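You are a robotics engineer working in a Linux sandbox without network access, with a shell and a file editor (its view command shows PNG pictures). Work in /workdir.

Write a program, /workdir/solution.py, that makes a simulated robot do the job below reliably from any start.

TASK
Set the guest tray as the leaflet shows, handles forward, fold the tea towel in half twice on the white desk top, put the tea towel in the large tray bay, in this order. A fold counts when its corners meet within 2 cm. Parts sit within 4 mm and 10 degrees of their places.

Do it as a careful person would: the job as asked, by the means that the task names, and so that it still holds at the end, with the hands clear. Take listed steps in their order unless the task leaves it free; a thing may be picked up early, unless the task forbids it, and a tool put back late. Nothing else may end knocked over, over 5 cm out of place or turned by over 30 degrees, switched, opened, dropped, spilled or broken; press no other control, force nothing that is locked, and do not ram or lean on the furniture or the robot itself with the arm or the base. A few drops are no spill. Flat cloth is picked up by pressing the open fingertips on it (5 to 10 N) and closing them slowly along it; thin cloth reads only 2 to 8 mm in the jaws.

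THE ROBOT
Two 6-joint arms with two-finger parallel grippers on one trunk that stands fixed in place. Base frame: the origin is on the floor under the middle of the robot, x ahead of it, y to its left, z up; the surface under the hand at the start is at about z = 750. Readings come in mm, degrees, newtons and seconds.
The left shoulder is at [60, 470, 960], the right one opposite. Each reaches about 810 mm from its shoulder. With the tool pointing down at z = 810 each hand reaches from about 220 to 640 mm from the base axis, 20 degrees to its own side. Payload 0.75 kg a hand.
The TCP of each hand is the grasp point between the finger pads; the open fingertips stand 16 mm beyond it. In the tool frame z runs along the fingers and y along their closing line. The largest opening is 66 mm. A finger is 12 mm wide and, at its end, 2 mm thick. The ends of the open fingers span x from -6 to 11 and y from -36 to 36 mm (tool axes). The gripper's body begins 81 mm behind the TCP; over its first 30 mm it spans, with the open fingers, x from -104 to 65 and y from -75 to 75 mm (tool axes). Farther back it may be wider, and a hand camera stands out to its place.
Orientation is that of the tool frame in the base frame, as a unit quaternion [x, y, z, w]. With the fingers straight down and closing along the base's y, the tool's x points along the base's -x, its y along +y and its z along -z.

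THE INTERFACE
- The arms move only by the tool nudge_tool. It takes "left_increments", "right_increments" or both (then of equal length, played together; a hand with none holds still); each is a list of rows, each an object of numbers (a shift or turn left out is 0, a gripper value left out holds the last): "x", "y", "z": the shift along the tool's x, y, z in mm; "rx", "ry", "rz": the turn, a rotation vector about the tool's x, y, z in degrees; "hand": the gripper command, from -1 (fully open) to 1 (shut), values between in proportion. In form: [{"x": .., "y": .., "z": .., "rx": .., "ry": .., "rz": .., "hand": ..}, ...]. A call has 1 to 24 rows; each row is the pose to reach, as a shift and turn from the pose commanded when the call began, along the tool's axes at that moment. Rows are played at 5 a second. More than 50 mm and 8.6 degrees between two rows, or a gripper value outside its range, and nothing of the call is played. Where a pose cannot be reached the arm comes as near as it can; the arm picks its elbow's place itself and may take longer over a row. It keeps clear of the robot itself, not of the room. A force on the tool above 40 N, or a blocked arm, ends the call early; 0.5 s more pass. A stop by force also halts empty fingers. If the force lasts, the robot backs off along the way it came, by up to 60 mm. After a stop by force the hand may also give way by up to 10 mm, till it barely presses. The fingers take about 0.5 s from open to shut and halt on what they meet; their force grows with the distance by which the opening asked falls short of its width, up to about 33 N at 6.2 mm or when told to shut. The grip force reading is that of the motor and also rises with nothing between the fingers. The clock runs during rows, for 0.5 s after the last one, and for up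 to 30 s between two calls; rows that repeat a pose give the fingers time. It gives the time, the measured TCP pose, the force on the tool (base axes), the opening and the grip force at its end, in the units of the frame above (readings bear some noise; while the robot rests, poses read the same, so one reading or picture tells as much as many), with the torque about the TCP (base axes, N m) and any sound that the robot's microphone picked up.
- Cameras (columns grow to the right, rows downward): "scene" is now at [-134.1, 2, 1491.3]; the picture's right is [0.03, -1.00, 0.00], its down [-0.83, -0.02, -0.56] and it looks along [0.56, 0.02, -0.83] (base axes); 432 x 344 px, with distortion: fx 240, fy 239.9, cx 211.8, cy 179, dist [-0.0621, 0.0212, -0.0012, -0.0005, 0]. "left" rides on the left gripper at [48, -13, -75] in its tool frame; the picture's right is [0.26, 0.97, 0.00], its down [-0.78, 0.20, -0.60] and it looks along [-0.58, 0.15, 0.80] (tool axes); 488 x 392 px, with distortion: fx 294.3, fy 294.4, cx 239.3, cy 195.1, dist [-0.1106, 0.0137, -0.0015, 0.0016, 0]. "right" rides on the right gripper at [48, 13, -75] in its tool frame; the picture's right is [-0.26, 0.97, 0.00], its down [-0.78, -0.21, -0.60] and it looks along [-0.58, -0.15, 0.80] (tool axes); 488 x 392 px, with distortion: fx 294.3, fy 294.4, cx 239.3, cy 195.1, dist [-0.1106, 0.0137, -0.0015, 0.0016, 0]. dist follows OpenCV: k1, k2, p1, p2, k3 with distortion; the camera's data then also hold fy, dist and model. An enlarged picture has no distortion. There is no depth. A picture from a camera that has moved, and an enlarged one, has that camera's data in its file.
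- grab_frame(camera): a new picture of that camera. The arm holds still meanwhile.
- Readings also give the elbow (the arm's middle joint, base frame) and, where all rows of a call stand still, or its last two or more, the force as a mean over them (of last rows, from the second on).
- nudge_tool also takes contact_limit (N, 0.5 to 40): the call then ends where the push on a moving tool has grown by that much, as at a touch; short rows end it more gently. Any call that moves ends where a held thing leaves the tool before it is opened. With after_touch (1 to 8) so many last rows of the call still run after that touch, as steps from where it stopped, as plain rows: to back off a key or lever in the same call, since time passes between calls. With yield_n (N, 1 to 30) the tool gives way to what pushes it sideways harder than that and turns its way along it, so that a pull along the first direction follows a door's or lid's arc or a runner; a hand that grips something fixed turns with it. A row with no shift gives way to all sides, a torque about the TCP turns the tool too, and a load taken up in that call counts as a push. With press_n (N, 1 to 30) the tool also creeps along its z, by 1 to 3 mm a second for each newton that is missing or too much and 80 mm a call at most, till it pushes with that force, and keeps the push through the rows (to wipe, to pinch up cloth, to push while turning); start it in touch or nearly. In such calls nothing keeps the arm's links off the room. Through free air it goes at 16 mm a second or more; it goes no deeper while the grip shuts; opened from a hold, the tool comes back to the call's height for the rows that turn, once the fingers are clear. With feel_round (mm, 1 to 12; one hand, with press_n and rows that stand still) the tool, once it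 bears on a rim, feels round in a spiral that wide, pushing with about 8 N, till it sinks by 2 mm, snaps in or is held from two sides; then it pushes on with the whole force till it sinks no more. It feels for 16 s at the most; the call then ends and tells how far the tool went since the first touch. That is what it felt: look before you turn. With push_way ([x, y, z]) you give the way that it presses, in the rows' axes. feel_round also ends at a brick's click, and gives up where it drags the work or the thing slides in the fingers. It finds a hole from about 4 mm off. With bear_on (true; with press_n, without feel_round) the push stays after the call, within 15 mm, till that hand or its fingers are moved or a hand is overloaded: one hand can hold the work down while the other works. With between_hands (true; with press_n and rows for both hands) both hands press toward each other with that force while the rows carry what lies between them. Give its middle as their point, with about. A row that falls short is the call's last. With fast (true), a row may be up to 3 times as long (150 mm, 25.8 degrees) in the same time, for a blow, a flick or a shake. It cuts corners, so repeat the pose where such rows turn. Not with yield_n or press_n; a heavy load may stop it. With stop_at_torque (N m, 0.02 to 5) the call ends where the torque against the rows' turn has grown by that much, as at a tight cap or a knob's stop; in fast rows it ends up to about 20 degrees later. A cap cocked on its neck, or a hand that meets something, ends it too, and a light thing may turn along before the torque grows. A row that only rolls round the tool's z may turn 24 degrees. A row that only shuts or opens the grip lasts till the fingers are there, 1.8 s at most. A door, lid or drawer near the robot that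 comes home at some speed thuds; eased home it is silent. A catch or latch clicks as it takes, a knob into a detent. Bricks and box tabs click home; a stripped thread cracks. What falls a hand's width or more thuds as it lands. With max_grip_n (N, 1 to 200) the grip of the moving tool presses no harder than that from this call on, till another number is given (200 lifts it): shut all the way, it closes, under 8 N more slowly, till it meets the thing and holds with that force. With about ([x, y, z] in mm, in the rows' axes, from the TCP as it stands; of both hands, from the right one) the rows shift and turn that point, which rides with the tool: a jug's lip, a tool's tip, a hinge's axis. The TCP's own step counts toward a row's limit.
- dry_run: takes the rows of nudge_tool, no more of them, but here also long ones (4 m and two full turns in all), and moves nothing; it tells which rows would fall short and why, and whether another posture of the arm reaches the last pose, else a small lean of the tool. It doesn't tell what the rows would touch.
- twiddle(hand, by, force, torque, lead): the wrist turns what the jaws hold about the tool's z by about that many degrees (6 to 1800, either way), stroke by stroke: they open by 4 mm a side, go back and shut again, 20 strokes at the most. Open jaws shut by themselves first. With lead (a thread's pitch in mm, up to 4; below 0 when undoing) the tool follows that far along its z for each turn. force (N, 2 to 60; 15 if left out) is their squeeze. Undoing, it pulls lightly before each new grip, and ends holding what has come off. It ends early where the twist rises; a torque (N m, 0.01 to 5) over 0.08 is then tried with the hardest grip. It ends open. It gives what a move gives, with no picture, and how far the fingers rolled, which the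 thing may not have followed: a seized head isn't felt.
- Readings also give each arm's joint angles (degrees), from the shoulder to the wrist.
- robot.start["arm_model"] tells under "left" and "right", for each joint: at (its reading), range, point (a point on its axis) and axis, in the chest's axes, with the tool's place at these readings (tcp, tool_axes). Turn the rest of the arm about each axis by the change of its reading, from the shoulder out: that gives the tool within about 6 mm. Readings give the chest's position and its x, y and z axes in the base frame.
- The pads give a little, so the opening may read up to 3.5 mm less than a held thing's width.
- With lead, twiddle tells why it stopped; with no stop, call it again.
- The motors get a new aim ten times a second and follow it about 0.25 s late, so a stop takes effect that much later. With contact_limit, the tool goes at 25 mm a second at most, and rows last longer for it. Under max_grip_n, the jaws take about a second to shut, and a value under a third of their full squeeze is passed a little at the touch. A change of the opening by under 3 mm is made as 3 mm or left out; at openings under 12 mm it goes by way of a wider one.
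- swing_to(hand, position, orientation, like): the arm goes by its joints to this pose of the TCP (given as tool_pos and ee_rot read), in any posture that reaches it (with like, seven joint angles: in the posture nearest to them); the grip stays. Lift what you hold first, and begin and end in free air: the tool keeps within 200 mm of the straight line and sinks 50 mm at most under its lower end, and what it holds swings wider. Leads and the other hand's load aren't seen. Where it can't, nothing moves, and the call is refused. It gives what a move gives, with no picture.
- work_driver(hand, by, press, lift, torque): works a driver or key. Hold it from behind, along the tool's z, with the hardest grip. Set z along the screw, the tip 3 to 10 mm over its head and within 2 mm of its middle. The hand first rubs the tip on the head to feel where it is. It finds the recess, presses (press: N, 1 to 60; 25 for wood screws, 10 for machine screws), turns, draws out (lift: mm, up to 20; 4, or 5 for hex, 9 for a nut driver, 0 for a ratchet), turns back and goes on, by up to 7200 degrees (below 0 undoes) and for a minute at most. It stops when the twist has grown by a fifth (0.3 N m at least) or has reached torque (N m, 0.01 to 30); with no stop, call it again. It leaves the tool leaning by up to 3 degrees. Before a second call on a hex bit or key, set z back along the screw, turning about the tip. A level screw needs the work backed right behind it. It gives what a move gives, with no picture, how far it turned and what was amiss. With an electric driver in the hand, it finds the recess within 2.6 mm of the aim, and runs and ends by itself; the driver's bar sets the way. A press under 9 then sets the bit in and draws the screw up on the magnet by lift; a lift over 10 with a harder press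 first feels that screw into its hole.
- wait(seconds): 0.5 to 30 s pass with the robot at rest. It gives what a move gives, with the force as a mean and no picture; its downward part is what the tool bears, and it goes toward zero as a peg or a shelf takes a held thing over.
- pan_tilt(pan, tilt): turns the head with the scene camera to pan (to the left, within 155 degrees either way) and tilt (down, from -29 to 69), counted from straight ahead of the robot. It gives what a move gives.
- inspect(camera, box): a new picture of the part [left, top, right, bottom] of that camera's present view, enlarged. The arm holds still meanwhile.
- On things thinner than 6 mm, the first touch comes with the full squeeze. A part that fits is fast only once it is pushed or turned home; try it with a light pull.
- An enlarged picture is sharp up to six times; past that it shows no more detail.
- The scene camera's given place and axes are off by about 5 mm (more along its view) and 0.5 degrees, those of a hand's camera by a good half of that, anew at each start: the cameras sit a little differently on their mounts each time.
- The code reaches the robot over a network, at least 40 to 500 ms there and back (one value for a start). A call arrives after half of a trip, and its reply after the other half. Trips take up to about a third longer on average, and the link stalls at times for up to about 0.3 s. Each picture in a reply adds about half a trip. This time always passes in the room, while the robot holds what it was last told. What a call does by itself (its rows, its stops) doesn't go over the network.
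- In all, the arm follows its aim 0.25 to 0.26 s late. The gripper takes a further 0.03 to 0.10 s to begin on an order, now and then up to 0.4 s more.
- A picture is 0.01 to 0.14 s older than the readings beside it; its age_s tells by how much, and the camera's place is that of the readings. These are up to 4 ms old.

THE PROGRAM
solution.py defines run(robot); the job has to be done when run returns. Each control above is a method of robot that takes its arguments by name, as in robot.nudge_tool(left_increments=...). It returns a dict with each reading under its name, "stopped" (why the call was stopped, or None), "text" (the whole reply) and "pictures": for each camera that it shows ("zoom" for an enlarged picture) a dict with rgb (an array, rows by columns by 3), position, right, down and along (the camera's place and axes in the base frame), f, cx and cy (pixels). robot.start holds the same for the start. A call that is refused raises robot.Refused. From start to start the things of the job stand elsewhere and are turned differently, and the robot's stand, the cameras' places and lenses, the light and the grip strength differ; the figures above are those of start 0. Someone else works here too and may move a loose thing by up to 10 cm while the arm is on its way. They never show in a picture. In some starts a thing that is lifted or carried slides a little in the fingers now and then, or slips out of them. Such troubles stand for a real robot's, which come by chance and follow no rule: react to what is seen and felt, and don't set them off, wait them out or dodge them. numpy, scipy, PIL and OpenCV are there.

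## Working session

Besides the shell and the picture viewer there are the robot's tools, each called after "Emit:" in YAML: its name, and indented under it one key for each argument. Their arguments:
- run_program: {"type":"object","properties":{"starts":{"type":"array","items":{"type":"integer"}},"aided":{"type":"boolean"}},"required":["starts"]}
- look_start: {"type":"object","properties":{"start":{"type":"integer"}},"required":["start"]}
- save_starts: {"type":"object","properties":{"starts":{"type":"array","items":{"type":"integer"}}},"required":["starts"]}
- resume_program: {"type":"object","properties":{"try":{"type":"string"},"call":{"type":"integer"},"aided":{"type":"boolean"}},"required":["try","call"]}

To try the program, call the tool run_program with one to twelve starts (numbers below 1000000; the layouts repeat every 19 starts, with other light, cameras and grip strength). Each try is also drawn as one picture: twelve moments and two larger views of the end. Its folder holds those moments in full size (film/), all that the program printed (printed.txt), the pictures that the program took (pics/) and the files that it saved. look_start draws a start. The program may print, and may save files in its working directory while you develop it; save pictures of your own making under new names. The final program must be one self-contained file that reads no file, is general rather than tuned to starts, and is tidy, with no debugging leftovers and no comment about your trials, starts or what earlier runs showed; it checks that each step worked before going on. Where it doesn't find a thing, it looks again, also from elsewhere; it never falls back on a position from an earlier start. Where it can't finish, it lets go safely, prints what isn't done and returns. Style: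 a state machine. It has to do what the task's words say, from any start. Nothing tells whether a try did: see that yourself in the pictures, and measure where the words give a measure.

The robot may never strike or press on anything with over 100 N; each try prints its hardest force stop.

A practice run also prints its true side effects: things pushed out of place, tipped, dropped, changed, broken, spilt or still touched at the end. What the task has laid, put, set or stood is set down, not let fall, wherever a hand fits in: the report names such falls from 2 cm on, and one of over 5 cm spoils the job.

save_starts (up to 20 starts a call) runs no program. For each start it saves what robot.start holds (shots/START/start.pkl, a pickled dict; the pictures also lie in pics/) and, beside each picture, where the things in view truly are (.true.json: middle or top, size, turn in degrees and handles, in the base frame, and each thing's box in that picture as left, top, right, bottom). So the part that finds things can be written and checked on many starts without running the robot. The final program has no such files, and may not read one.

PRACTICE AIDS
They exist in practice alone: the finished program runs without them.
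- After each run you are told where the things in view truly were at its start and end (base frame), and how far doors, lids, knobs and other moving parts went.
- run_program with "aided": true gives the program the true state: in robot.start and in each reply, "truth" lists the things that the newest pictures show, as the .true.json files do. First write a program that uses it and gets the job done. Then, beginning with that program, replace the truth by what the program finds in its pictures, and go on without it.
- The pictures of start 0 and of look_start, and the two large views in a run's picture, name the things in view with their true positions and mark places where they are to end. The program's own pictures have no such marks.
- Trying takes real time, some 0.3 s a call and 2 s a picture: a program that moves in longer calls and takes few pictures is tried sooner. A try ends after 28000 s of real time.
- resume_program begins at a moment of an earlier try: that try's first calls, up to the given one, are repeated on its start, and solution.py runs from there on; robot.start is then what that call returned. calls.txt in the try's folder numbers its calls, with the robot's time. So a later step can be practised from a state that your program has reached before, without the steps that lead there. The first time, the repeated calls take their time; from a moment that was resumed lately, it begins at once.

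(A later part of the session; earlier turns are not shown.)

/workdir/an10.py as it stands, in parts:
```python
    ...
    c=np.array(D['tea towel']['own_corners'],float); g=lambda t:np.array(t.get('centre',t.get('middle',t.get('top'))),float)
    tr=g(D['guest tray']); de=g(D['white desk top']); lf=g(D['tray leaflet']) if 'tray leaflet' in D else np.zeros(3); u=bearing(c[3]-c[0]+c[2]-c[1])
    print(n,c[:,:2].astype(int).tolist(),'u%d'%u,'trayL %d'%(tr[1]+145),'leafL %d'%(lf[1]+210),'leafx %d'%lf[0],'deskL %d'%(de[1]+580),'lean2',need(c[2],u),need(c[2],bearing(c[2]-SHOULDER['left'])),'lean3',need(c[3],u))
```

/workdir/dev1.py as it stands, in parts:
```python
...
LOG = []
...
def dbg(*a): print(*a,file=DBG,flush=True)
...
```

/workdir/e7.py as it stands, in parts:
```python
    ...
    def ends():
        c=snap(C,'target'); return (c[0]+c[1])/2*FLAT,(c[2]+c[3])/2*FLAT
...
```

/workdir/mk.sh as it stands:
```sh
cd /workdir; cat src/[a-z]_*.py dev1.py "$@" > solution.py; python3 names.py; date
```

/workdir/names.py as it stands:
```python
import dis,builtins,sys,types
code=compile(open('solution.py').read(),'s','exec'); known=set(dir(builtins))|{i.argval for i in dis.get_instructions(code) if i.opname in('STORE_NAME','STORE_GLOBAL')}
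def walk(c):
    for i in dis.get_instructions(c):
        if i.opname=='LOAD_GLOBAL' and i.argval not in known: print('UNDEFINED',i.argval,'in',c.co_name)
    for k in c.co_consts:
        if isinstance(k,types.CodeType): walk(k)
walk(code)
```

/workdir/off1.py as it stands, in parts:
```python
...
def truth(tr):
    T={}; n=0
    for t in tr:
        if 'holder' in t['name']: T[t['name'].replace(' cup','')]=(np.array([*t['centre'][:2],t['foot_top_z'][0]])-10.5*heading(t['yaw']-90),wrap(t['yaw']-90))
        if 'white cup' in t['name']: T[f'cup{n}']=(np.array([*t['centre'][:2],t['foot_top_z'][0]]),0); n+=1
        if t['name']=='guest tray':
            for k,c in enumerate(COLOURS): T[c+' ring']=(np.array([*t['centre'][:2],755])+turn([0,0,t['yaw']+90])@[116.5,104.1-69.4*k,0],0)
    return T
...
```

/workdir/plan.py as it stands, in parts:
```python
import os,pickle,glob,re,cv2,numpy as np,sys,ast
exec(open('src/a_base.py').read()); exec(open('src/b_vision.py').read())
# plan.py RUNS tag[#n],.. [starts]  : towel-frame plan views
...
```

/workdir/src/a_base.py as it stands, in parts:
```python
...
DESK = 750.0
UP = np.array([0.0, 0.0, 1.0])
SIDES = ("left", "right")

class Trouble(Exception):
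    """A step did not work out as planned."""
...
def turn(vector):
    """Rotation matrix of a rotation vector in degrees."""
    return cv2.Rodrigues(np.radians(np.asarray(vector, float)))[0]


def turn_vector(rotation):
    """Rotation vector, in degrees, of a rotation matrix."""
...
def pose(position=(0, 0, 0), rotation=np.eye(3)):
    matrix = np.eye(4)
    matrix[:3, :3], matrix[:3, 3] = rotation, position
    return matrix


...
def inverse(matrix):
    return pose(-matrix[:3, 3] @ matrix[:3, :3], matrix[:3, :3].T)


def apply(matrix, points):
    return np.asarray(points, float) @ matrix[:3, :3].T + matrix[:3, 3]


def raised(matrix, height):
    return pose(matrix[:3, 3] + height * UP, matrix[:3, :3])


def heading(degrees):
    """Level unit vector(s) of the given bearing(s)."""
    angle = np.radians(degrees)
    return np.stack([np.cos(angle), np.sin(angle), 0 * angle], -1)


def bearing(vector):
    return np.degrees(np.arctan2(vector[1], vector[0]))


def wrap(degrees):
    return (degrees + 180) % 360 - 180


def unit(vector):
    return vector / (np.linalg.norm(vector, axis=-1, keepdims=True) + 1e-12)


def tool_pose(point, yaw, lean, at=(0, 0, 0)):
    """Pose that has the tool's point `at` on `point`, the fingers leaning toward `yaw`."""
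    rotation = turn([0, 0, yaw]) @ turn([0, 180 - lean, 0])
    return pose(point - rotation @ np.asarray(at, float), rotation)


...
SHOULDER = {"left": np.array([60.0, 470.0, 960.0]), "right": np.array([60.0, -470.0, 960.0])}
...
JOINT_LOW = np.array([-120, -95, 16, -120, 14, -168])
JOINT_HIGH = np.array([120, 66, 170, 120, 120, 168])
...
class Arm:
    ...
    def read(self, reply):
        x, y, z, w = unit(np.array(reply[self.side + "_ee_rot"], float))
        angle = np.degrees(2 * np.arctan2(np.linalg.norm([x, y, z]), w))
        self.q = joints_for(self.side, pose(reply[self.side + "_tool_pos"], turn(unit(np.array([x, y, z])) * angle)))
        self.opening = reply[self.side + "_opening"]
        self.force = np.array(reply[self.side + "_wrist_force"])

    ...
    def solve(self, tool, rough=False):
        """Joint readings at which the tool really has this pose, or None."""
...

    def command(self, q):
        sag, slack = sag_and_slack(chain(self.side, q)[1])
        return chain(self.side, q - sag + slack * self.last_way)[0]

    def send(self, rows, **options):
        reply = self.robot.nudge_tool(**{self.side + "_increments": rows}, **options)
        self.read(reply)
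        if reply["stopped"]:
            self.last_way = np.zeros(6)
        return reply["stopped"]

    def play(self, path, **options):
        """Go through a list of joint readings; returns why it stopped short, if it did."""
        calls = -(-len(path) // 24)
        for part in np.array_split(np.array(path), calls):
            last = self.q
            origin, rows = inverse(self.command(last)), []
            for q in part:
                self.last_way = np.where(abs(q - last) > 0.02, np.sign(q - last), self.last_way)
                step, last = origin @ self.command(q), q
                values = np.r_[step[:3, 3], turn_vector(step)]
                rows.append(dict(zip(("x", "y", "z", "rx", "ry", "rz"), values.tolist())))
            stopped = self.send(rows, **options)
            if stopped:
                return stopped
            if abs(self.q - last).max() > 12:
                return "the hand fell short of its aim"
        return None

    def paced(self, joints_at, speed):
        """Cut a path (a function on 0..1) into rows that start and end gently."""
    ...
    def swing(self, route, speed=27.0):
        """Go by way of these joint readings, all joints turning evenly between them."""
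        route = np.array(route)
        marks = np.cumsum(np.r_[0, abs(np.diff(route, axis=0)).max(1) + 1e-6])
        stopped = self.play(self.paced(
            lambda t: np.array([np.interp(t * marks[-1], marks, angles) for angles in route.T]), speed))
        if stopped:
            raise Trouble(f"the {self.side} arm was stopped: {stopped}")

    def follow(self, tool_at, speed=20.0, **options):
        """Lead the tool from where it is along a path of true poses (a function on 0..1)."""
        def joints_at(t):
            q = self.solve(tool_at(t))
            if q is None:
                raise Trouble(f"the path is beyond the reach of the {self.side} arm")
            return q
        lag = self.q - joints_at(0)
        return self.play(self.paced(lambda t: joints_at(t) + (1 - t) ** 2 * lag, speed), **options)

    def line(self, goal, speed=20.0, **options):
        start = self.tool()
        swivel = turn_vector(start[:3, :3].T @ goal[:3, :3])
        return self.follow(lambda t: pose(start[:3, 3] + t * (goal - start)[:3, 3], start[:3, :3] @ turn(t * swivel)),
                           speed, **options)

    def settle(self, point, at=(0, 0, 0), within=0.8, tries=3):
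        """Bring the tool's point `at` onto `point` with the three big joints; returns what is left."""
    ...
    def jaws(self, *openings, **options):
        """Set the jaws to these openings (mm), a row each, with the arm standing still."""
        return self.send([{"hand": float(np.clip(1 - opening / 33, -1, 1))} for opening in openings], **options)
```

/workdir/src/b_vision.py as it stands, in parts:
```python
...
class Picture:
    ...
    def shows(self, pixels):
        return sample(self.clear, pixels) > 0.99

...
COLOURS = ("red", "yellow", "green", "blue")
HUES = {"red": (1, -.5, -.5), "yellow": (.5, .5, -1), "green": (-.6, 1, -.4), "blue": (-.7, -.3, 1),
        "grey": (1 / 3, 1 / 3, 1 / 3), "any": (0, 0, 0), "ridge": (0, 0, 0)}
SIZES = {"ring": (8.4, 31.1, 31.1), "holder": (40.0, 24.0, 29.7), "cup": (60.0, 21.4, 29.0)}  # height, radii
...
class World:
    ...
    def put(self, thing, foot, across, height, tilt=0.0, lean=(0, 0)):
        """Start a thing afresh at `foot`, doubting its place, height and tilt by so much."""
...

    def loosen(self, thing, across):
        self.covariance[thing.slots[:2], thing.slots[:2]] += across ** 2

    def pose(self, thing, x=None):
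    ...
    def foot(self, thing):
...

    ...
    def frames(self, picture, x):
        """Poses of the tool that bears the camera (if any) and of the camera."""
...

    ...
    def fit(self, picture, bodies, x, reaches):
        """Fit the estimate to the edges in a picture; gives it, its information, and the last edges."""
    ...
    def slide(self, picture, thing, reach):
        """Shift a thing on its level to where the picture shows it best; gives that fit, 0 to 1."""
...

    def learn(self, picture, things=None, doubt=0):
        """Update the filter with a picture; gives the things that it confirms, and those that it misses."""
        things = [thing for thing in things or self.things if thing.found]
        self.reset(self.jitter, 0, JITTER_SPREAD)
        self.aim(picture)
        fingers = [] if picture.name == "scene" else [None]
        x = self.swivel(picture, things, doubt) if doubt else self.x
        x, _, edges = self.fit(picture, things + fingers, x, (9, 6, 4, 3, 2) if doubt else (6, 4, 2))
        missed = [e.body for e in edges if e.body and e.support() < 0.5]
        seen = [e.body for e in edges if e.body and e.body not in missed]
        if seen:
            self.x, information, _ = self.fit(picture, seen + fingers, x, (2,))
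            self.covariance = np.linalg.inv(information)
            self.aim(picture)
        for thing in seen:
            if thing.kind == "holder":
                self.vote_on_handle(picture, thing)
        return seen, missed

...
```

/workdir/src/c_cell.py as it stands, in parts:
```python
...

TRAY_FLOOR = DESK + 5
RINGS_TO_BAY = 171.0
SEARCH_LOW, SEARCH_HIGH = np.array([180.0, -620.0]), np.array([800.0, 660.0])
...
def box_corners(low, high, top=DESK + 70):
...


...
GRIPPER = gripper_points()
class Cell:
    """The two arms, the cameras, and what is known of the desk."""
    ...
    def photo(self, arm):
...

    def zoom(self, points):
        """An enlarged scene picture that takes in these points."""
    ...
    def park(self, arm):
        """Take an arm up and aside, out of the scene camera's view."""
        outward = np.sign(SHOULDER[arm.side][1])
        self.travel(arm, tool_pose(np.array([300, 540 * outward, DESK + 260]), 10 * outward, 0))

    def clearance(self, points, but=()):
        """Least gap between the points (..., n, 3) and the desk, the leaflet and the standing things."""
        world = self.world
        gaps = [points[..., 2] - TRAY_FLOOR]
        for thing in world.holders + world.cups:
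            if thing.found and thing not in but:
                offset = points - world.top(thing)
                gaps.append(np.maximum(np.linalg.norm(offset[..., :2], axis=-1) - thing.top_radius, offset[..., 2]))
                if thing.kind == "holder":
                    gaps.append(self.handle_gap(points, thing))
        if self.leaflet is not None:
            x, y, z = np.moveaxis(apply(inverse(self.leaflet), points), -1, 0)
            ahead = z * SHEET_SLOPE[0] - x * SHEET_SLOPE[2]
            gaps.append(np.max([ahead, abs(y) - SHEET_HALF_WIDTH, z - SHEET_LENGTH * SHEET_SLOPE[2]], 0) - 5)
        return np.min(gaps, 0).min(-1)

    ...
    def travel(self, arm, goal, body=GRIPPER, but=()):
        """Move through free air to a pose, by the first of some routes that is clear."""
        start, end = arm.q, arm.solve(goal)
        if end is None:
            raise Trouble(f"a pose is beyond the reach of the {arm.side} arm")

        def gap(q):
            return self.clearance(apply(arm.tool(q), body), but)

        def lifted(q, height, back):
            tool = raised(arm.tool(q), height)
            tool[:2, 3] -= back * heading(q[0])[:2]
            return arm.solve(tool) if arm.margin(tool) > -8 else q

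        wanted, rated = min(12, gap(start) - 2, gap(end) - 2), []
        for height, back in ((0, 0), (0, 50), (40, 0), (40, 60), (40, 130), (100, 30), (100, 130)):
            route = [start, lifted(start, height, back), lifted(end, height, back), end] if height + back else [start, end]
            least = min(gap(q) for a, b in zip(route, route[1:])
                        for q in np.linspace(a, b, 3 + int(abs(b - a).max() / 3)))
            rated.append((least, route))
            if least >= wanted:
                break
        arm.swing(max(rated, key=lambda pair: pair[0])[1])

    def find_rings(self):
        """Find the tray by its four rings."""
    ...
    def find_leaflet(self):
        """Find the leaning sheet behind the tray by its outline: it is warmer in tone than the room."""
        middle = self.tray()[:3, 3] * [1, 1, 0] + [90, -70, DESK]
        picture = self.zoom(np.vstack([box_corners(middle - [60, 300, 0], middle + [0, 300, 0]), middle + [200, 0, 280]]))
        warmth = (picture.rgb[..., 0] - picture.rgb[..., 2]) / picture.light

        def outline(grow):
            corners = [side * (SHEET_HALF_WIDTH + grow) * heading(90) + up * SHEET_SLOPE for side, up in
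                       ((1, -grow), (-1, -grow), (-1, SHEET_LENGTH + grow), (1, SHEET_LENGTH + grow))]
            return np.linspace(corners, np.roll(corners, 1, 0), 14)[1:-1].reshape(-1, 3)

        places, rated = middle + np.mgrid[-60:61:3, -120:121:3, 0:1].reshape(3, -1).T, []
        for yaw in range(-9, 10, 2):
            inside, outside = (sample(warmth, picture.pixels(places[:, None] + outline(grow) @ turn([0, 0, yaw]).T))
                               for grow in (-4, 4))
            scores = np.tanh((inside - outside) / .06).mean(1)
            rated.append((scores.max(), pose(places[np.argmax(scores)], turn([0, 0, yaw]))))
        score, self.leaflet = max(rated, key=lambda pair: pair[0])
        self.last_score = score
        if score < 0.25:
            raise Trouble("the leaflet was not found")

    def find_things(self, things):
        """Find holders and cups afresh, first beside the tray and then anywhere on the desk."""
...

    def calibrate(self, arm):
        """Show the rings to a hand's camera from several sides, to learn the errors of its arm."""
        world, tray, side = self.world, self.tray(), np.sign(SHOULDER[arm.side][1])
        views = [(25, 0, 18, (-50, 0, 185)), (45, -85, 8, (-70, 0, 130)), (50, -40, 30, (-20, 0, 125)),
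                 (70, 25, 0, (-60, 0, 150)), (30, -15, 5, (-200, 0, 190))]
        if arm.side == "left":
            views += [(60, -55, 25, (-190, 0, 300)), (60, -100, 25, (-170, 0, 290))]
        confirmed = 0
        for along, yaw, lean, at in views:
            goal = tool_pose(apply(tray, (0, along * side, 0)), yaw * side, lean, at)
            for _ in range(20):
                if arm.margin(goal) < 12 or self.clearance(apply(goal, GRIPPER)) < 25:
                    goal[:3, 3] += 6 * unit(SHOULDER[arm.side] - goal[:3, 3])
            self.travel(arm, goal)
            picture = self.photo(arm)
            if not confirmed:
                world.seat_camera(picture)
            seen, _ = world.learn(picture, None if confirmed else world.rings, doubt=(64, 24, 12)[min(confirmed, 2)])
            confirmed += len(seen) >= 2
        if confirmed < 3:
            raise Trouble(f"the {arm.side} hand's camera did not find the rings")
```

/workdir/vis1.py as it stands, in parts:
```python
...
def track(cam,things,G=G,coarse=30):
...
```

View /workdir/start0/pics/000_scene.png

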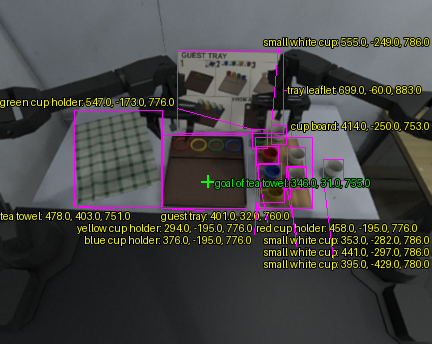

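```bash
cd /workdir && cp -r src src_v1 && python3 - <<'E'
import re
def sub(f,a,b):
    s=open(f).read(); assert s.count(a)==1,(f,a,s.count(a)); open(f,'w').write(s.replace(a,b))
A='src/a_base.py'
sub(A,'''        if reply["stopped"]:
            self.last_way = np.zeros(6)
        return reply["stopped"]

    def play(self, path, **options):
        """Go through a list of joint readings; returns why it stopped short, if it did."""
        calls = -(-len(path) // 24)
        for part in np.array_split(np.array(path), calls):
            last = self.q
            origin, rows = inverse(self.command(last)), []
            for q in part:
''','''        if reply["stopped"]:
            self.last_way = np.zeros(6)
            raise Trouble(f"the {self.side} arm was stopped: {reply['stopped']}")

    def play(self, path):
        """Go through a list of joint readings."""
        for part in np.array_split(np.array(path), -(-len(path) // 20)):
            last = self.q
            origin, rows = inverse(self.command(last)), []
            first = origin @ self.command(part[0])
            rows_needed = 1 + int(max(np.linalg.norm(first[:3, 3]) / 40, np.linalg.norm(turn_vector(first)) / 7.5))
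            for q in np.vstack([np.linspace(last, part[0], min(rows_needed, 5) + 1)[1:], part[1:]]):
''')
sub(A,'''            stopped = self.send(rows, **options)
            if stopped:
                return stopped
            if abs(self.q - last).max() > 12:
                return "the hand fell short of its aim"
        return None
''','''            self.send(rows)
            if abs(self.q - last).max() > 12:
                raise Trouble(f"the {self.side} hand fell short of its aim")
''')
sub(A,'''        stopped = self.play(self.paced(
            lambda t: np.array([np.interp(t * marks[-1], marks, angles) for angles in route.T]), speed))
        if stopped:
            raise Trouble(f"the {self.side} arm was stopped: {stopped}")

    def follow(self, tool_at, speed=20.0, **options):''','''        self.play(self.paced(lambda t: np.array([np.interp(t * marks[-1], marks, angles) for angles in route.T]), speed))

    def follow(self, tool_at, speed=20.0):''')
sub(A,'''        return self.play(self.paced(lambda t: joints_at(t) + (1 - t) ** 2 * lag, speed), **options)

    def line(self, goal, speed=20.0, **options):''','''        self.play(self.paced(lambda t: joints_at(t) + (1 - t) ** 2 * lag, speed))

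    def line(self, goal, speed=20.0):''')
sub(A,'''        return self.follow(lambda t: pose(start[:3, 3] + t * (goal - start)[:3, 3], start[:3, :3] @ turn(t * swivel)),
                           speed, **options)
''','''        self.follow(lambda t: pose(start[:3, 3] + t * (goal - start)[:3, 3], start[:3, :3] @ turn(t * swivel)), speed)
''')
sub(A,'''        return self.send([{"hand"''','''        self.send([{"hand"''')
sub(A,'''    def command(self, q):''','''    def ease(self, tool):
        """Like `margin`, but wary of a stretched elbow, where the arm is hard to steer."""
        q = self.solve(tool, rough=True)
        return -90.0 if q is None else min((q - JOINT_LOW).min() + 6, (JOINT_HIGH - q).min() + 6, q[2] - 22)

    def within_reach(self, tool):
        """The pose, drawn toward the shoulder as far as the arm needs."""
        tool = tool.copy()
        for _ in range(40):
            if self.ease(tool) < 6:
                tool[:3, 3] += 4 * unit((SHOULDER[self.side] - tool[:3, 3]) * LEVEL)
        return tool

    def command(self, q):''')
sub(A,'UP = np.array([0.0, 0.0, 1.0])\n','UP, LEVEL = np.array([0.0, 0.0, 1.0]), np.array([1.0, 1.0, 0.0])\n')
sub(A,'def heading(degrees):','def spun(matrix, degrees):\n    return matrix @ pose(rotation=turn([0, 0, degrees]))\n\n\ndef heading(degrees):')
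B='src/b_vision.py'
sub(B,' "any": (0, 0, 0),','')
sub(B,'''    def loosen(self, thing, across):
        self.covariance[thing.slots[:2], thing.slots[:2]] += across ** 2
''','''    def expect(self, thing, stand, across, height, tilt):
        """Start a thing afresh where it should now be, its handle along the x of `stand`."""
        lean = turn_vector(spun(stand, -bearing(stand[:3, 0])))[:2]
        self.put(thing, stand[:3, 3], across, height, tilt, lean)
        thing.handle_votes[:] = np.arange(180) == round(bearing(stand[:3, 0]) / 2) % 180

    def loosen(self, thing, across, height, tilt):
        self.covariance[thing.slots, thing.slots] += np.square([across, across, height, tilt, tilt])

    def stand(self, thing):
        """Pose of a thing's foot, with x toward its handle."""
        return spun(self.pose(thing), thing.handle())
''')
sub(B,'''    def learn(self, picture''','''    def track(self, picture, thing, reach):
        """Bring the estimate of a thing that may have shifted by `reach` mm near to what a picture shows."""
        self.slide(picture, thing, reach)
        self.x[thing.slots] = self.fit(picture, [thing], self.x, (12, 8, 5))[0][thing.slots]

    def learn(self, picture''')
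sub(B,'        self.last_score = score\n','')
C='src/c_cell.py'
sub(C,'        self.last_score = score\n','')
sub(C,'TRAY_FLOOR = DESK + 5\n','TRAY_FLOOR, TRAY_RIM = DESK + 5, DESK + 20\nPLATE_EDGE, PLATE_TOP = 190.0, 835.0\n')
sub(C,'''    def clearance(self, points, but=()):
        """Least gap between the points (..., n, 3) and the desk, the leaflet and the standing things."""
        world = self.world
        gaps = [points[..., 2] - TRAY_FLOOR]
''','''    def clearance(self, points, but=(), floor=TRAY_RIM):
        """Least gap between the points (..., n, 3) and the floor, the robot's plate, the leaflet and the things."""
        world = self.world
        gaps = [points[..., 2] - floor, np.maximum(points[..., 0] - PLATE_EDGE, points[..., 2] - PLATE_TOP)]
''')
sub(C,'for height, back in ((0, 0), (0, 50), (40, 0), (40, 60), (40, 130), (100, 30), (100, 130)):','for height, back in ((0, 0), (25, 0), (0, 50), (50, 0), (50, 60), (50, 130), (100, 30), (100, 130)):')
E
cat > src/d_parts.py <<'E'


# -------------------------------------------------------- holders and cups

RIM_IN_HAND = {"holder": np.array([1.5, 0, -4]), "cup": np.array([1.5, 0, 3])}
SQUEEZE = {"holder": 20, "cup": 8}
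CUP_SEAT = 3.0
LEANS, TURNS = np.array([0, 10, 19, 27, 34, -10, -20]), np.arange(0, 360, 10)
NEVER = 1e4


def grip_on(thing, lean, turned):
    """Pose of the tool, in the frame of a thing's stand, that takes it round its rim."""
    return tool_pose(thing.height * UP, turned, lean, RIM_IN_HAND[thing.kind])


def outline_of(thing):
    """Points on a thing, in the frame of its stand."""
    around = heading(np.arange(0, 360, 30))
    handle = [(50, 0, 16), (50, 0, 36)] if thing.kind == "holder" else np.zeros((0, 3))
    return np.vstack([thing.foot_radius * around, thing.top_radius * around + thing.height * UP, handle])


class Parts:
    """Moves holders and cups; where one grip won't do, by way of the large bay."""

    def __init__(self, cell):
        self.cell, self.world = cell, cell.world
        self.in_hand = None

    def place_in_ring(self, holder):
        ring = self.world.rings[self.world.holders.index(holder)]
        return spun(pose(self.world.foot(ring), self.cell.tray()[:3, :3]), 180)

    def is_set(self, holder):
        """Whether a holder sits in its ring with the handle forward."""
        if not holder.found:
            return False
        off = inverse(self.place_in_ring(holder)) @ self.world.stand(holder)
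        return (np.linalg.norm(off[:2, 3]) < 3.8 and off[2, 3] < 3.5 and off[2, 2] > np.cos(np.radians(5))
                and abs(bearing(off[:3, 0])) < 6.5)

    def cup_in(self, holder):
        """The cup that sits in a holder, if one does."""
        for cup in self.world.cups:
            off = self.world.top(cup) - self.world.foot(holder) - (CUP_SEAT + cup.height) * UP
            if cup.found and holder.found and np.linalg.norm(off[:2]) < 8 and off[2] < 6:
                return cup
        return None

    def free_spot(self, thing):
        """A free stand in the large bay that both arms reach."""
        tray = self.cell.tray()
        middle = apply(inverse(tray), (0, 0, 0))[1].clip(-45, 45)
        spots = [tray @ pose((-RINGS_TO_BAY + ahead, aside, 0)) for ahead, aside in
                 ((0, middle), (0, 75), (0, -75), (45, middle), (-45, middle))]
        return max(spots, key=lambda spot: min(self.cell.clearance(apply(spot, outline_of(thing)), [thing], 0), 35))

    def costs(self, arm, thing, stand):
        """How awkward each grip (lean, turn) is on a thing at this stand."""
        tools = [stand @ grip_on(thing, lean, turned) for lean in LEANS for turned in TURNS]
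        reach = np.array([arm.ease(raised(tool, 20)) for tool in tools])
        room = self.cell.clearance(np.array([apply(tool, GRIPPER) for tool in tools]), [thing], DESK - 20)
        costs = (12 / np.maximum(reach, .1)) ** 2 + (8 / np.maximum(room, .1)) ** 2 + NEVER * ((reach < 3) | (room < 2))
        return costs.reshape(len(LEANS), -1) + (LEANS[:, None] / 30) ** 2

    def plan(self, thing, goal):
        """The first hop of the easiest way to a goal: its cost, arm, grip, and the stand where it ends."""
        spot, arms = self.free_spot(thing), list(self.cell.arms.values())
        start, relay, end = (np.array([[np.roll(costs, -spin, 1) for spin in range(len(TURNS))]
                                       for costs in (self.costs(arm, thing, stand) for arm in arms)])
                             for stand in (self.world.stand(thing), spot, goal))
        if thing.kind == "holder":
            end[:, 1:] = NEVER
            for costs in (start, relay):
                costs += NEVER * (abs(wrap(2 * TURNS)) > 100)
        onward = (relay + end.min(1, keepdims=True)).min((0, 2, 3))
        ways = np.array([start[:, :1] + end, start[:, :1] + relay + onward[:, None, None] + 3])
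        relayed, side, spin, lean, turned = np.unravel_index(np.argmin(ways), ways.shape)
        if ways.min() >= NEVER:
            raise Trouble(f"no grip was found for the {thing}")
        return (ways.min(), arms[side], grip_on(thing, LEANS[lean], TURNS[turned]),
                spun(spot if relayed else goal, TURNS[spin]))

    def hop(self, thing, goal):
        """Bring a thing to its goal, or else into the large bay."""
        _, arm, grip, _ = self.plan(thing, goal)
        self.cell.make_way(arm)
        self.look(arm, thing, raised(self.world.stand(thing) @ grip, 105), 20)
        _, chosen, grip, stand = self.plan(thing, goal)
        if chosen is arm:
            self.take(arm, thing, grip)
            self.set_down(arm, thing, stand)

    def look(self, arm, thing, tool, doubt):
        """Look at a thing from this pose of the tool."""
        self.cell.travel(arm, arm.within_reach(tool))
        picture = self.cell.photo(arm)
        seen, missed = self.world.learn(picture, doubt=doubt)
        if thing not in seen:
            self.world.loosen(thing, 5, 2, 4)
            self.world.track(picture, thing, 14)
            seen, missed = self.world.learn(picture)
        if thing not in seen:
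            raise Trouble(f"the {thing} is not where it was")
        return missed

    def take(self, arm, thing, grip):
        world, rim = self.world, RIM_IN_HAND[thing.kind]
        arm.jaws(66)
        planned = world.stand(thing)
        world.loosen(thing, 1.5, 1, 2)
        self.look(arm, thing, raised(planned @ grip, 42), 10)
        stand = world.stand(thing)
        if thing.kind == "holder" and abs(wrap(thing.handle() - bearing(planned[:3, 0]))) > 12:
            raise Trouble(f"the handle of the {thing} is not where it seemed")
        tool, top = stand @ grip, world.top(thing)
        arm.line(raised(tool, 22 - rim[2]), 14)
        arm.settle(top + (22 - rim[2]) * UP, rim)
        arm.line(tool, 8)
        arm.settle(top, rim, 1.2, 1)
        arm.jaws(0, 0, max_grip_n=SQUEEZE[thing.kind])
        if not 48 < arm.opening < 63:
            raise Trouble(f"the jaws missed the {thing}")
        self.in_hand = arm, thing, inverse(arm.tool()) @ stand
        arm.line(arm.within_reach(raised(arm.tool(), 30)), 10)

    def look_in_hand(self):
        """Measure anew how the thing sits between the fingers."""
        arm, thing, held = self.in_hand
        if arm.opening < 45:
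            raise Trouble(f"the {thing} slipped out of the fingers")
        picture = self.cell.photo(arm)
        self.world.expect(thing, arm.tool() @ held, 4, 4, 5)
        self.world.track(picture, thing, 8)
        if thing in self.world.learn(picture)[0]:
            held = inverse(self.world.frames(picture, self.world.x)[0]) @ self.world.stand(thing)
            self.in_hand = arm, thing, held
        return held

    def set_down(self, arm, thing, stand):
        world = self.world
        in_holder = stand[2, 3] > TRAY_FLOOR + CUP_SEAT / 2
        above, brink, drop = (50, 42, 3) if in_holder else (30, 13, 1)
        held = self.look_in_hand()
        body = np.vstack([GRIPPER, apply(held, outline_of(thing))])
        self.cell.travel(arm, arm.within_reach(raised(stand, above) @ inverse(held)), body, [thing])
        held = self.look_in_hand()
        arm.line(raised(stand, brink) @ inverse(held), 10)
        arm.settle(stand[:3, 3] + brink * UP, held[:3, 3])
        arm.line(raised(stand, drop) @ inverse(held), 7)
        arm.settle(stand[:3, 3] + drop * UP, held[:3, 3], 1.5, 1)
        arm.jaws(66, 66)
        self.in_hand = None
        world.expect(thing, stand, 2, 1.5, 2)
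        arm.line(raised(arm.tool(), 26), 9)
        self.look(arm, thing, raised(arm.tool(), 25), 0)
E
python3 - <<'E'
def sub(f,a,b):
    s=open(f).read(); assert s.count(a)==1,(f,a,s.count(a)); open(f,'w').write(s.replace(a,b))
C='/workdir/src/c_cell.py'
sub(C,'''        self.travel(arm, tool_pose(np.array([300, 540 * outward, DESK + 260]), 10 * outward, 0))
''','''        aside = tool_pose(np.array([300, 540 * outward, DESK + 260]), 10 * outward, 0)
        if np.linalg.norm((arm.tool() - aside)[:3, 3]) > 30:
            self.travel(arm, aside)

    def make_way(self, arm=None):
        """Park every arm but this one."""
        for other in self.arms.values():
            if other is not arm:
                self.park(other)
''')
sub(C,'''    def calibrate(self, arm):''','''    def check_things(self):
        """Look over the desk from above, and find anew whatever is not where it was."""
        world, loose = self.world, self.world.holders + self.world.cups
        self.make_way()
        for near_tray in (True, False):
            group = [thing for thing in loose if thing.found and (world.foot(thing)[1] > self.tray()[1, 3] - 150) == near_tray]
            group += world.rings * near_tray
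            if group:
                feet = np.array([world.foot(thing) for thing in group])
                for thing in world.learn(self.zoom(box_corners(feet.min(0) - 60, feet.max(0) + 60)), group)[1]:
                    thing.found = thing.kind == "ring"
        self.find_things([thing for thing in loose if not thing.found])

    def calibrate(self, arm):''')
E
cat > p1.py <<'E'
import os
def truth_of(robot,world,thing,off=np.zeros(3)):
    best=None
    for t in robot.truth or []:
        if t['name']==('small white cup' if thing.kind=='cup' else f'{thing.colour} cup holder'):
            c=np.array(t['centre'],float); h=t['yaw']-90
            if thing.kind=='holder': c=c-10.5*heading(h)
            c[2]=t['foot_top_z'][0]
            d=np.linalg.norm(c-world.foot(thing))
            if best is None or d<best[0]: best=d,c,h,t['tilt']
    return 'none' if best is None else f'est-true {world.foot(thing)-best[1]} handle {wrap(thing.handle()-best[2]):.0f} tilt true {best[3]} est {world.x[thing.slots[3:]]} z {best[1][2]} votes {thing.handle_votes.max():.1f}'
def spy(cls,name,after):
    f=getattr(cls,name)
    def g(self,*a,**k):
        r=f(self,*a,**k); after(self,r,*a,**k); return r
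    setattr(cls,name,g)
spy(Arm,'settle',lambda s,r,*a,**k:dbg('    settle',len(LOG)-1,r,'F',s.force))
spy(Arm,'jaws',lambda s,r,*a,**k:dbg('    jaws',len(LOG)-1,a[-1],s.opening))
spy(Parts,'plan',lambda s,r,t,g:dbg(' plan',t,s.world.foot(t),round(t.handle()),'cost %.1f'%r[0],r[1].side,'lean %.0f'%np.degrees(-np.arcsin(r[2][2,0])),'turn %.0f'%bearing(-r[2][:3,0]),'to',r[3][:3,3],'%.0f'%bearing(r[3][:3,0])))
spy(Parts,'look',lambda s,r,a,t,*_:dbg('  look',t,truth_of(s.cell.robot,s.world,t)))
spy(Parts,'look_in_hand',lambda s,r:dbg('  in hand rim',apply(r,UP*s.in_hand[1].height),'axis',np.degrees(r[:3,2]),'h',np.degrees(r[:3,0]),truth_of(s.cell.robot,s.world,s.in_hand[1])))
def main(robot):
    C=Cell(robot); W=C.world; P=Parts(C); C.make_way(); C.find_rings(); C.find_leaflet(); C.find_things(W.holders+W.cups)
    for arm in C.arms.values(): C.make_way(arm); C.calibrate(arm)
    C.check_things(); troubles=0
    for n in range(30):
        try:
            todo=[h for h in W.holders if not P.is_set(h)]
            if todo:
                if not todo[0].found: raise Trouble('lost')
                P.hop(todo[0],P.place_in_ring(todo[0])); continue
            empty=[h for h in W.holders if not P.cup_in(h)]
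            if not empty: break
            free=[c for c in W.cups if c.found and c not in [P.cup_in(h) for h in W.holders]]
            if not free: raise Trouble('lost')
            goal=pose(W.foot(empty[0])*LEVEL+UP*(TRAY_FLOOR+CUP_SEAT)); P.hop(min(free,key=lambda c:np.linalg.norm(W.foot(c)-goal[:3,3])),goal)
        except Trouble as e:
            dbg('TROUBLE',len(LOG)-1,e); print('trouble',str(e)[:80]); troubles+=1
            if P.in_hand: P.in_hand[1].found=False
            P.in_hand=None
            for arm in C.arms.values():
                if arm.opening<64: arm.jaws(66,66)
                if arm.tool()[2,3]<DESK+100: arm.line(arm.within_reach(raised(arm.tool(),40)))
            if troubles>4: break
            C.check_things()
    C.make_way(); C.check_things(); print('hops',n,'set',[int(P.is_set(h)) for h in W.holders],[int(bool(P.cup_in(h))) for h in W.holders],'clock',robot.clock)
    for t in W.holders+W.cups: dbg('END',t,truth_of(robot,W,t))
E
sh mk.sh p1.py
cat > offplan.py <<'E'
import sys,pickle,time,glob
exec(''.join(open(f).read() for f in sorted(glob.glob('src/[a-d]_*.py'))))
import json
np.set_printoptions(linewidth=200, suppress=True, precision=0)
class R: pass
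for n in range(19):
    r=R(); r.start=pickle.load(open(f'shots/{n}/start.pkl','rb')); T=json.load(open(f'shots/{n}/pics/000_scene.true.json')); T=T if isinstance(T,list) else T['things']
    C=Cell(r); W=C.world; P=Parts(C); cups=iter(W.cups)
    for t in T:
        if t['name']=='guest tray':
            tr=pose(np.r_[t['centre'][:2],755],turn([0,0,t['yaw']+90]))
            for k,g in enumerate(W.rings): W.put(g,apply(tr,(116,104.1-69.4*k,0)),1,1)
        if t['name']=='tray leaflet': C.leaflet=pose((t['centre'][0]-92,t['centre'][1],750),turn([0,0,t['yaw']+90]))
        if 'holder' in t['name'] or 'white cup' in t['name']:
            th=next(cups) if 'white' in t['name'] else W.holders[COLOURS.index(t['name'].split()[0])]
            c=np.array(t['centre'],float); c[2]=t['foot_top_z'][0]
            if th.kind=='holder': c-=10.5*heading(t['yaw']-90)
            W.expect(th,spun(pose(c),t['yaw']-90),1,1,0)
    out=[]; t0=time.time()
    for k in range(8):
        h=W.holders[k%4]
        if k<4: th,goal=h,P.place_in_ring(h)
        else:
            goal=pose(W.foot(h)+CUP_SEAT*UP); th=min([c for c in W.cups if c.found and c not in [P.cup_in(x) for x in W.holders]],key=lambda c:np.linalg.norm(W.foot(c)-goal[:3,3]))
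        s=''
        if not th.found: out.append('-'); continue
        for hop in range(3):
            try: cost,arm,grip,stand=P.plan(th,goal)
            except Trouble as e: s+='FAIL'; W.expect(th,goal,1,1,0); break
            s+=('%.0f:'%cost if hop==0 else '')+arm.side[0]+'%.0f'%np.degrees(-np.arcsin(grip[2,0])); W.expect(th,stand,1,1,0)
            if np.linalg.norm((stand-goal)[:3,3])<1: break
        out.append(s)
    print(n,*out,'%.1fs'%(time.time()-t0))
E
python3 offplan.py
```

```text
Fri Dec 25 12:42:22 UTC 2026
0 4:r0l10 5:r0l10 7:r0r27 4:r19 5:r0l0 5:r0l-10 3:r-20 1:r-10 5.0s
1 4:r-10l10 6:r10l10 5:r27 2:r19 5:r10l0 5:r10l-10 3:r27 2:r-20 4.4s
2 4:r0l10 6:r0l19 3:r19 2:r10 5:r0l-10 5:r34 3:r-20 1:r-10 3.7s
3 4:r0l10 6:r0l19 3:r19 1:r10 5:r0l0 4:r34 2:r-20 2:r-20 3.8s
4 4:r0l10 6:r34 2:r19 1:r10 5:r0l-10 5:r34 4:r-20 1:r-10 3.5s
5 4:r0l10 6:r0l19 3:r27 2:r10 5:r0l-10 5:r34 3:r-20 1:r-10 3.8s
6 4:r0l10 6:r-10r19 2:r0 1:r0 4:r34 3:r-20 1:r-10 1:r0 3.5s
7 4:r-10l10 5:r0l10 7:r-10l19 1:r10 5:r10l0 5:r0l-10 3:r-20 2:r-10 4.5s
8 4:r0l0 6:r-10l10 1:r10 1:r0 4:r0l0 3:r-20 1:r-10 1:r0 4.1s
9 4:r0l10 7:r-10r19 1:r10 1:r10 4:r34 2:r-20 1:r-10 1:r0 3.9s
10 4:r0l10 5:r0l10 2:r19 1:r10 5:r0l0 4:r34 2:r-20 1:r-10 4.2s
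11 4:r0l0 5:r0l10 4:r27 2:r19 5:r0l0 5:r0l-10 3:r-20 2:r-10 4.5s
12 4:r0l10 6:r0l19 5:r27 1:r10 5:r0l-10 5:r34 2:r-20 1:r-10 4.2s
13 4:r0l10 6:r0l19 3:r27 1:r10 5:r0l-10 6:r0l-20 3:r-20 2:r-10 4.3s
14 4:r-10l0 5:r-10l10 4:r27 3:r-20 5:r10l0 8:r34l-10 3:r27 2:r-20 4.6s
15 4:r0l10 6:r0l19 3:r19 1:r10 5:r0l0 5:r34 2:r-20 1:r-10 4.0s
16 4:r0l10 5:r0l10 3:r27 2:r10 4:r0l0 5:r0l-10 3:r-20 1:r-10 4.8s
17 4:r0l10 6:r0l19 3:r27 1:r10 5:r0l-10 5:r0l-10 3:r-20 1:r-10 4.5s
18 4:r0l10 5:r0l10 4:r27 2:r19 5:r0l0 5:r0l-10 3:r-20 2:r-10 4.5s
```

Emit:
run_program:
  starts: [0,11]
  aided: true

```text
start 0: the program ran to its end; ended at 623 s after 345 calls; force stops 0; side effects: none; picture: runs/023_start0/film.png
truly, at the start (base frame, mm): guest tray middle [401.0, 32.0, 760.0], turned -90.0 degrees; red cup holder middle [458.0, -195.0, 776.0], turned -180.0 degrees; small white cup middle [353.0, -282.0, 786.0], turned -87.0 degrees; yellow cup holder middle [294.0, -195.0, 776.0], turned -180.0 degrees; small white cup middle [441.0, -297.0, 786.0], turned -117.0 degrees; green cup holder middle [547.0, -173.0, 776.0], turned 88.0 degrees; small white cup middle [395.0, -429.0, 780.0], turned -55.0 degrees; blue cup holder middle [376.0, -195.0, 776.0], turned -180.0 degrees; small white cup middle [555.0, -249.0, 786.0], turned -85.0 degrees; tea towel middle [478.0, 403.0, 751.0], its own corners [[232.0, 465.0, 752.0], [337.0, 190.0, 751.0], [725.0, 341.0, 754.0], [615.0, 617.0, 752.0]], 99% lying open; white desk top top [507.0, 35.0, 750.0], turned -90.0 degrees; large tray bay top [346.0, 31.0, 755.0], turned -90.0 degrees; cup board middle [414.0, -250.0, 753.0], turned -90.0 degrees; tray leaflet middle [699.0, -60.0, 883.0], turned -90.0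 degrees
truly, at the end (base frame, mm): guest tray middle [401.0, 31.0, 760.0], turned -90.0 degrees; red cup holder middle [505.0, 136.0, 775.0], turned -89.0 degrees; small white cup middle [307.0, -259.0, 786.0], turned -88.0 degrees; yellow cup holder middle [505.0, 66.0, 775.0], turned -90.0 degrees; small white cup middle [441.0, -297.0, 786.0], turned -117.0 degrees; green cup holder middle [506.0, -3.0, 775.0], turned -92.0 degrees; small white cup middle [395.0, -429.0, 780.0], turned -55.0 degrees; blue cup holder middle [506.0, -71.0, 775.0], turned -90.0 degrees; small white cup middle [555.0, -254.0, 786.0], turned -89.0 degrees; tea towel middle [478.0, 403.0, 751.0], its own corners [[232.0, 465.0, 752.0], [337.0, 190.0, 751.0], [725.0, 341.0, 754.0], [615.0, 617.0, 752.0]], 99% lying open; white desk top top [507.0, 35.0, 750.0], turned -90.0 degrees; large tray bay top [347.0, 31.0, 755.0], turned -90.0 degrees; cup board middle [414.0, -250.0, 753.0], turned -90.0 degrees
trouble the white cup slipped out of the fingers
trouble the white cup slipped out of the fingers
trouble the jaws missed the white cup
trouble the jaws missed the white cup
trouble the jaws missed the white cup
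hops 13 set [1, 1, 1, 0] [0, 0, 0, 0] clock 621.0
real 630 cpu 39

start 11: the program ran to its end; ended at 366 s after 206 calls; force stops 0; side effects: none; picture: runs/023_start11/film.png
truly, at the start (base frame, mm): guest tray middle [399.0, 32.0, 760.0], turned -87.0 degrees; red cup holder middle [445.0, -179.0, 776.0], turned 180.0 degrees; small white cup middle [317.0, -272.0, 786.0], turned -57.0 degrees; yellow cup holder middle [281.0, -178.0, 776.0], turned 180.0 degrees; small white cup middle [349.0, -384.0, 780.0], turned 157.0 degrees; green cup holder middle [523.0, -247.0, 776.0], turned 7.0 degrees; small white cup middle [444.0, -284.0, 786.0], turned -90.0 degrees; blue cup holder middle [363.0, -179.0, 776.0], turned 180.0 degrees; small white cup middle [526.0, -342.0, 783.0], turned 169.0 degrees; tea towel middle [525.0, 413.0, 751.0], its own corners [[300.0, 528.0, 752.0], [340.0, 236.0, 751.0], [753.0, 298.0, 754.0], [706.0, 591.0, 752.0]], 99% lying open; white desk top top [507.0, 35.0, 750.0], turned -90.0 degrees; large tray bay top [345.0, 29.0, 755.0], turned -87.0 degrees; cup board middle [401.0, -234.0, 753.0], turned -90.0 degrees; tray leaflet middle [702.0, -34.0, 883.0], turned -88.0 degrees
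truly, at the end (base frame, mm): guest tray middle [400.0, 32.0, 760.0], turned -87.0 degrees; red cup holder middle [500.0, 140.0, 775.0], turned -87.0 degrees; small white cup middle [317.0, -272.0, 786.0], turned -57.0 degrees; yellow cup holder middle [502.0, 72.0, 775.0], turned -85.0 degrees; small white cup middle [349.0, -384.0, 780.0], turned 157.0 degrees; green cup holder middle [505.0, 3.0, 776.0], turned -88.0 degrees; small white cup middle [444.0, -284.0, 786.0], turned -90.0 degrees; blue cup holder middle [363.0, -179.0, 776.0], turned 180.0 degrees; small white cup middle [526.0, -342.0, 783.0], turned 169.0 degrees; tea towel middle [525.0, 413.0, 751.0], its own corners [[300.0, 528.0, 752.0], [340.0, 236.0, 751.0], [753.0, 298.0, 754.0], [706.0, 591.0, 752.0]], 99% lying open; white desk top top [507.0, 35.0, 750.0], turned -90.0 degrees; large tray bay top [345.0, 29.0, 755.0], turned -87.0 degrees; cup board middle [401.0, -234.0, 753.0], turned -90.0 degrees
trouble no grip was found for the blue holder
trouble no grip was found for the blue holder
trouble no grip was found for the blue holder
trouble no grip was found for the blue holder
trouble no grip was found for the blue holder
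hops 10 set [0, 1, 1, 0] [0, 0, 0, 0] clock 361.6
real 389 cpu 25
```

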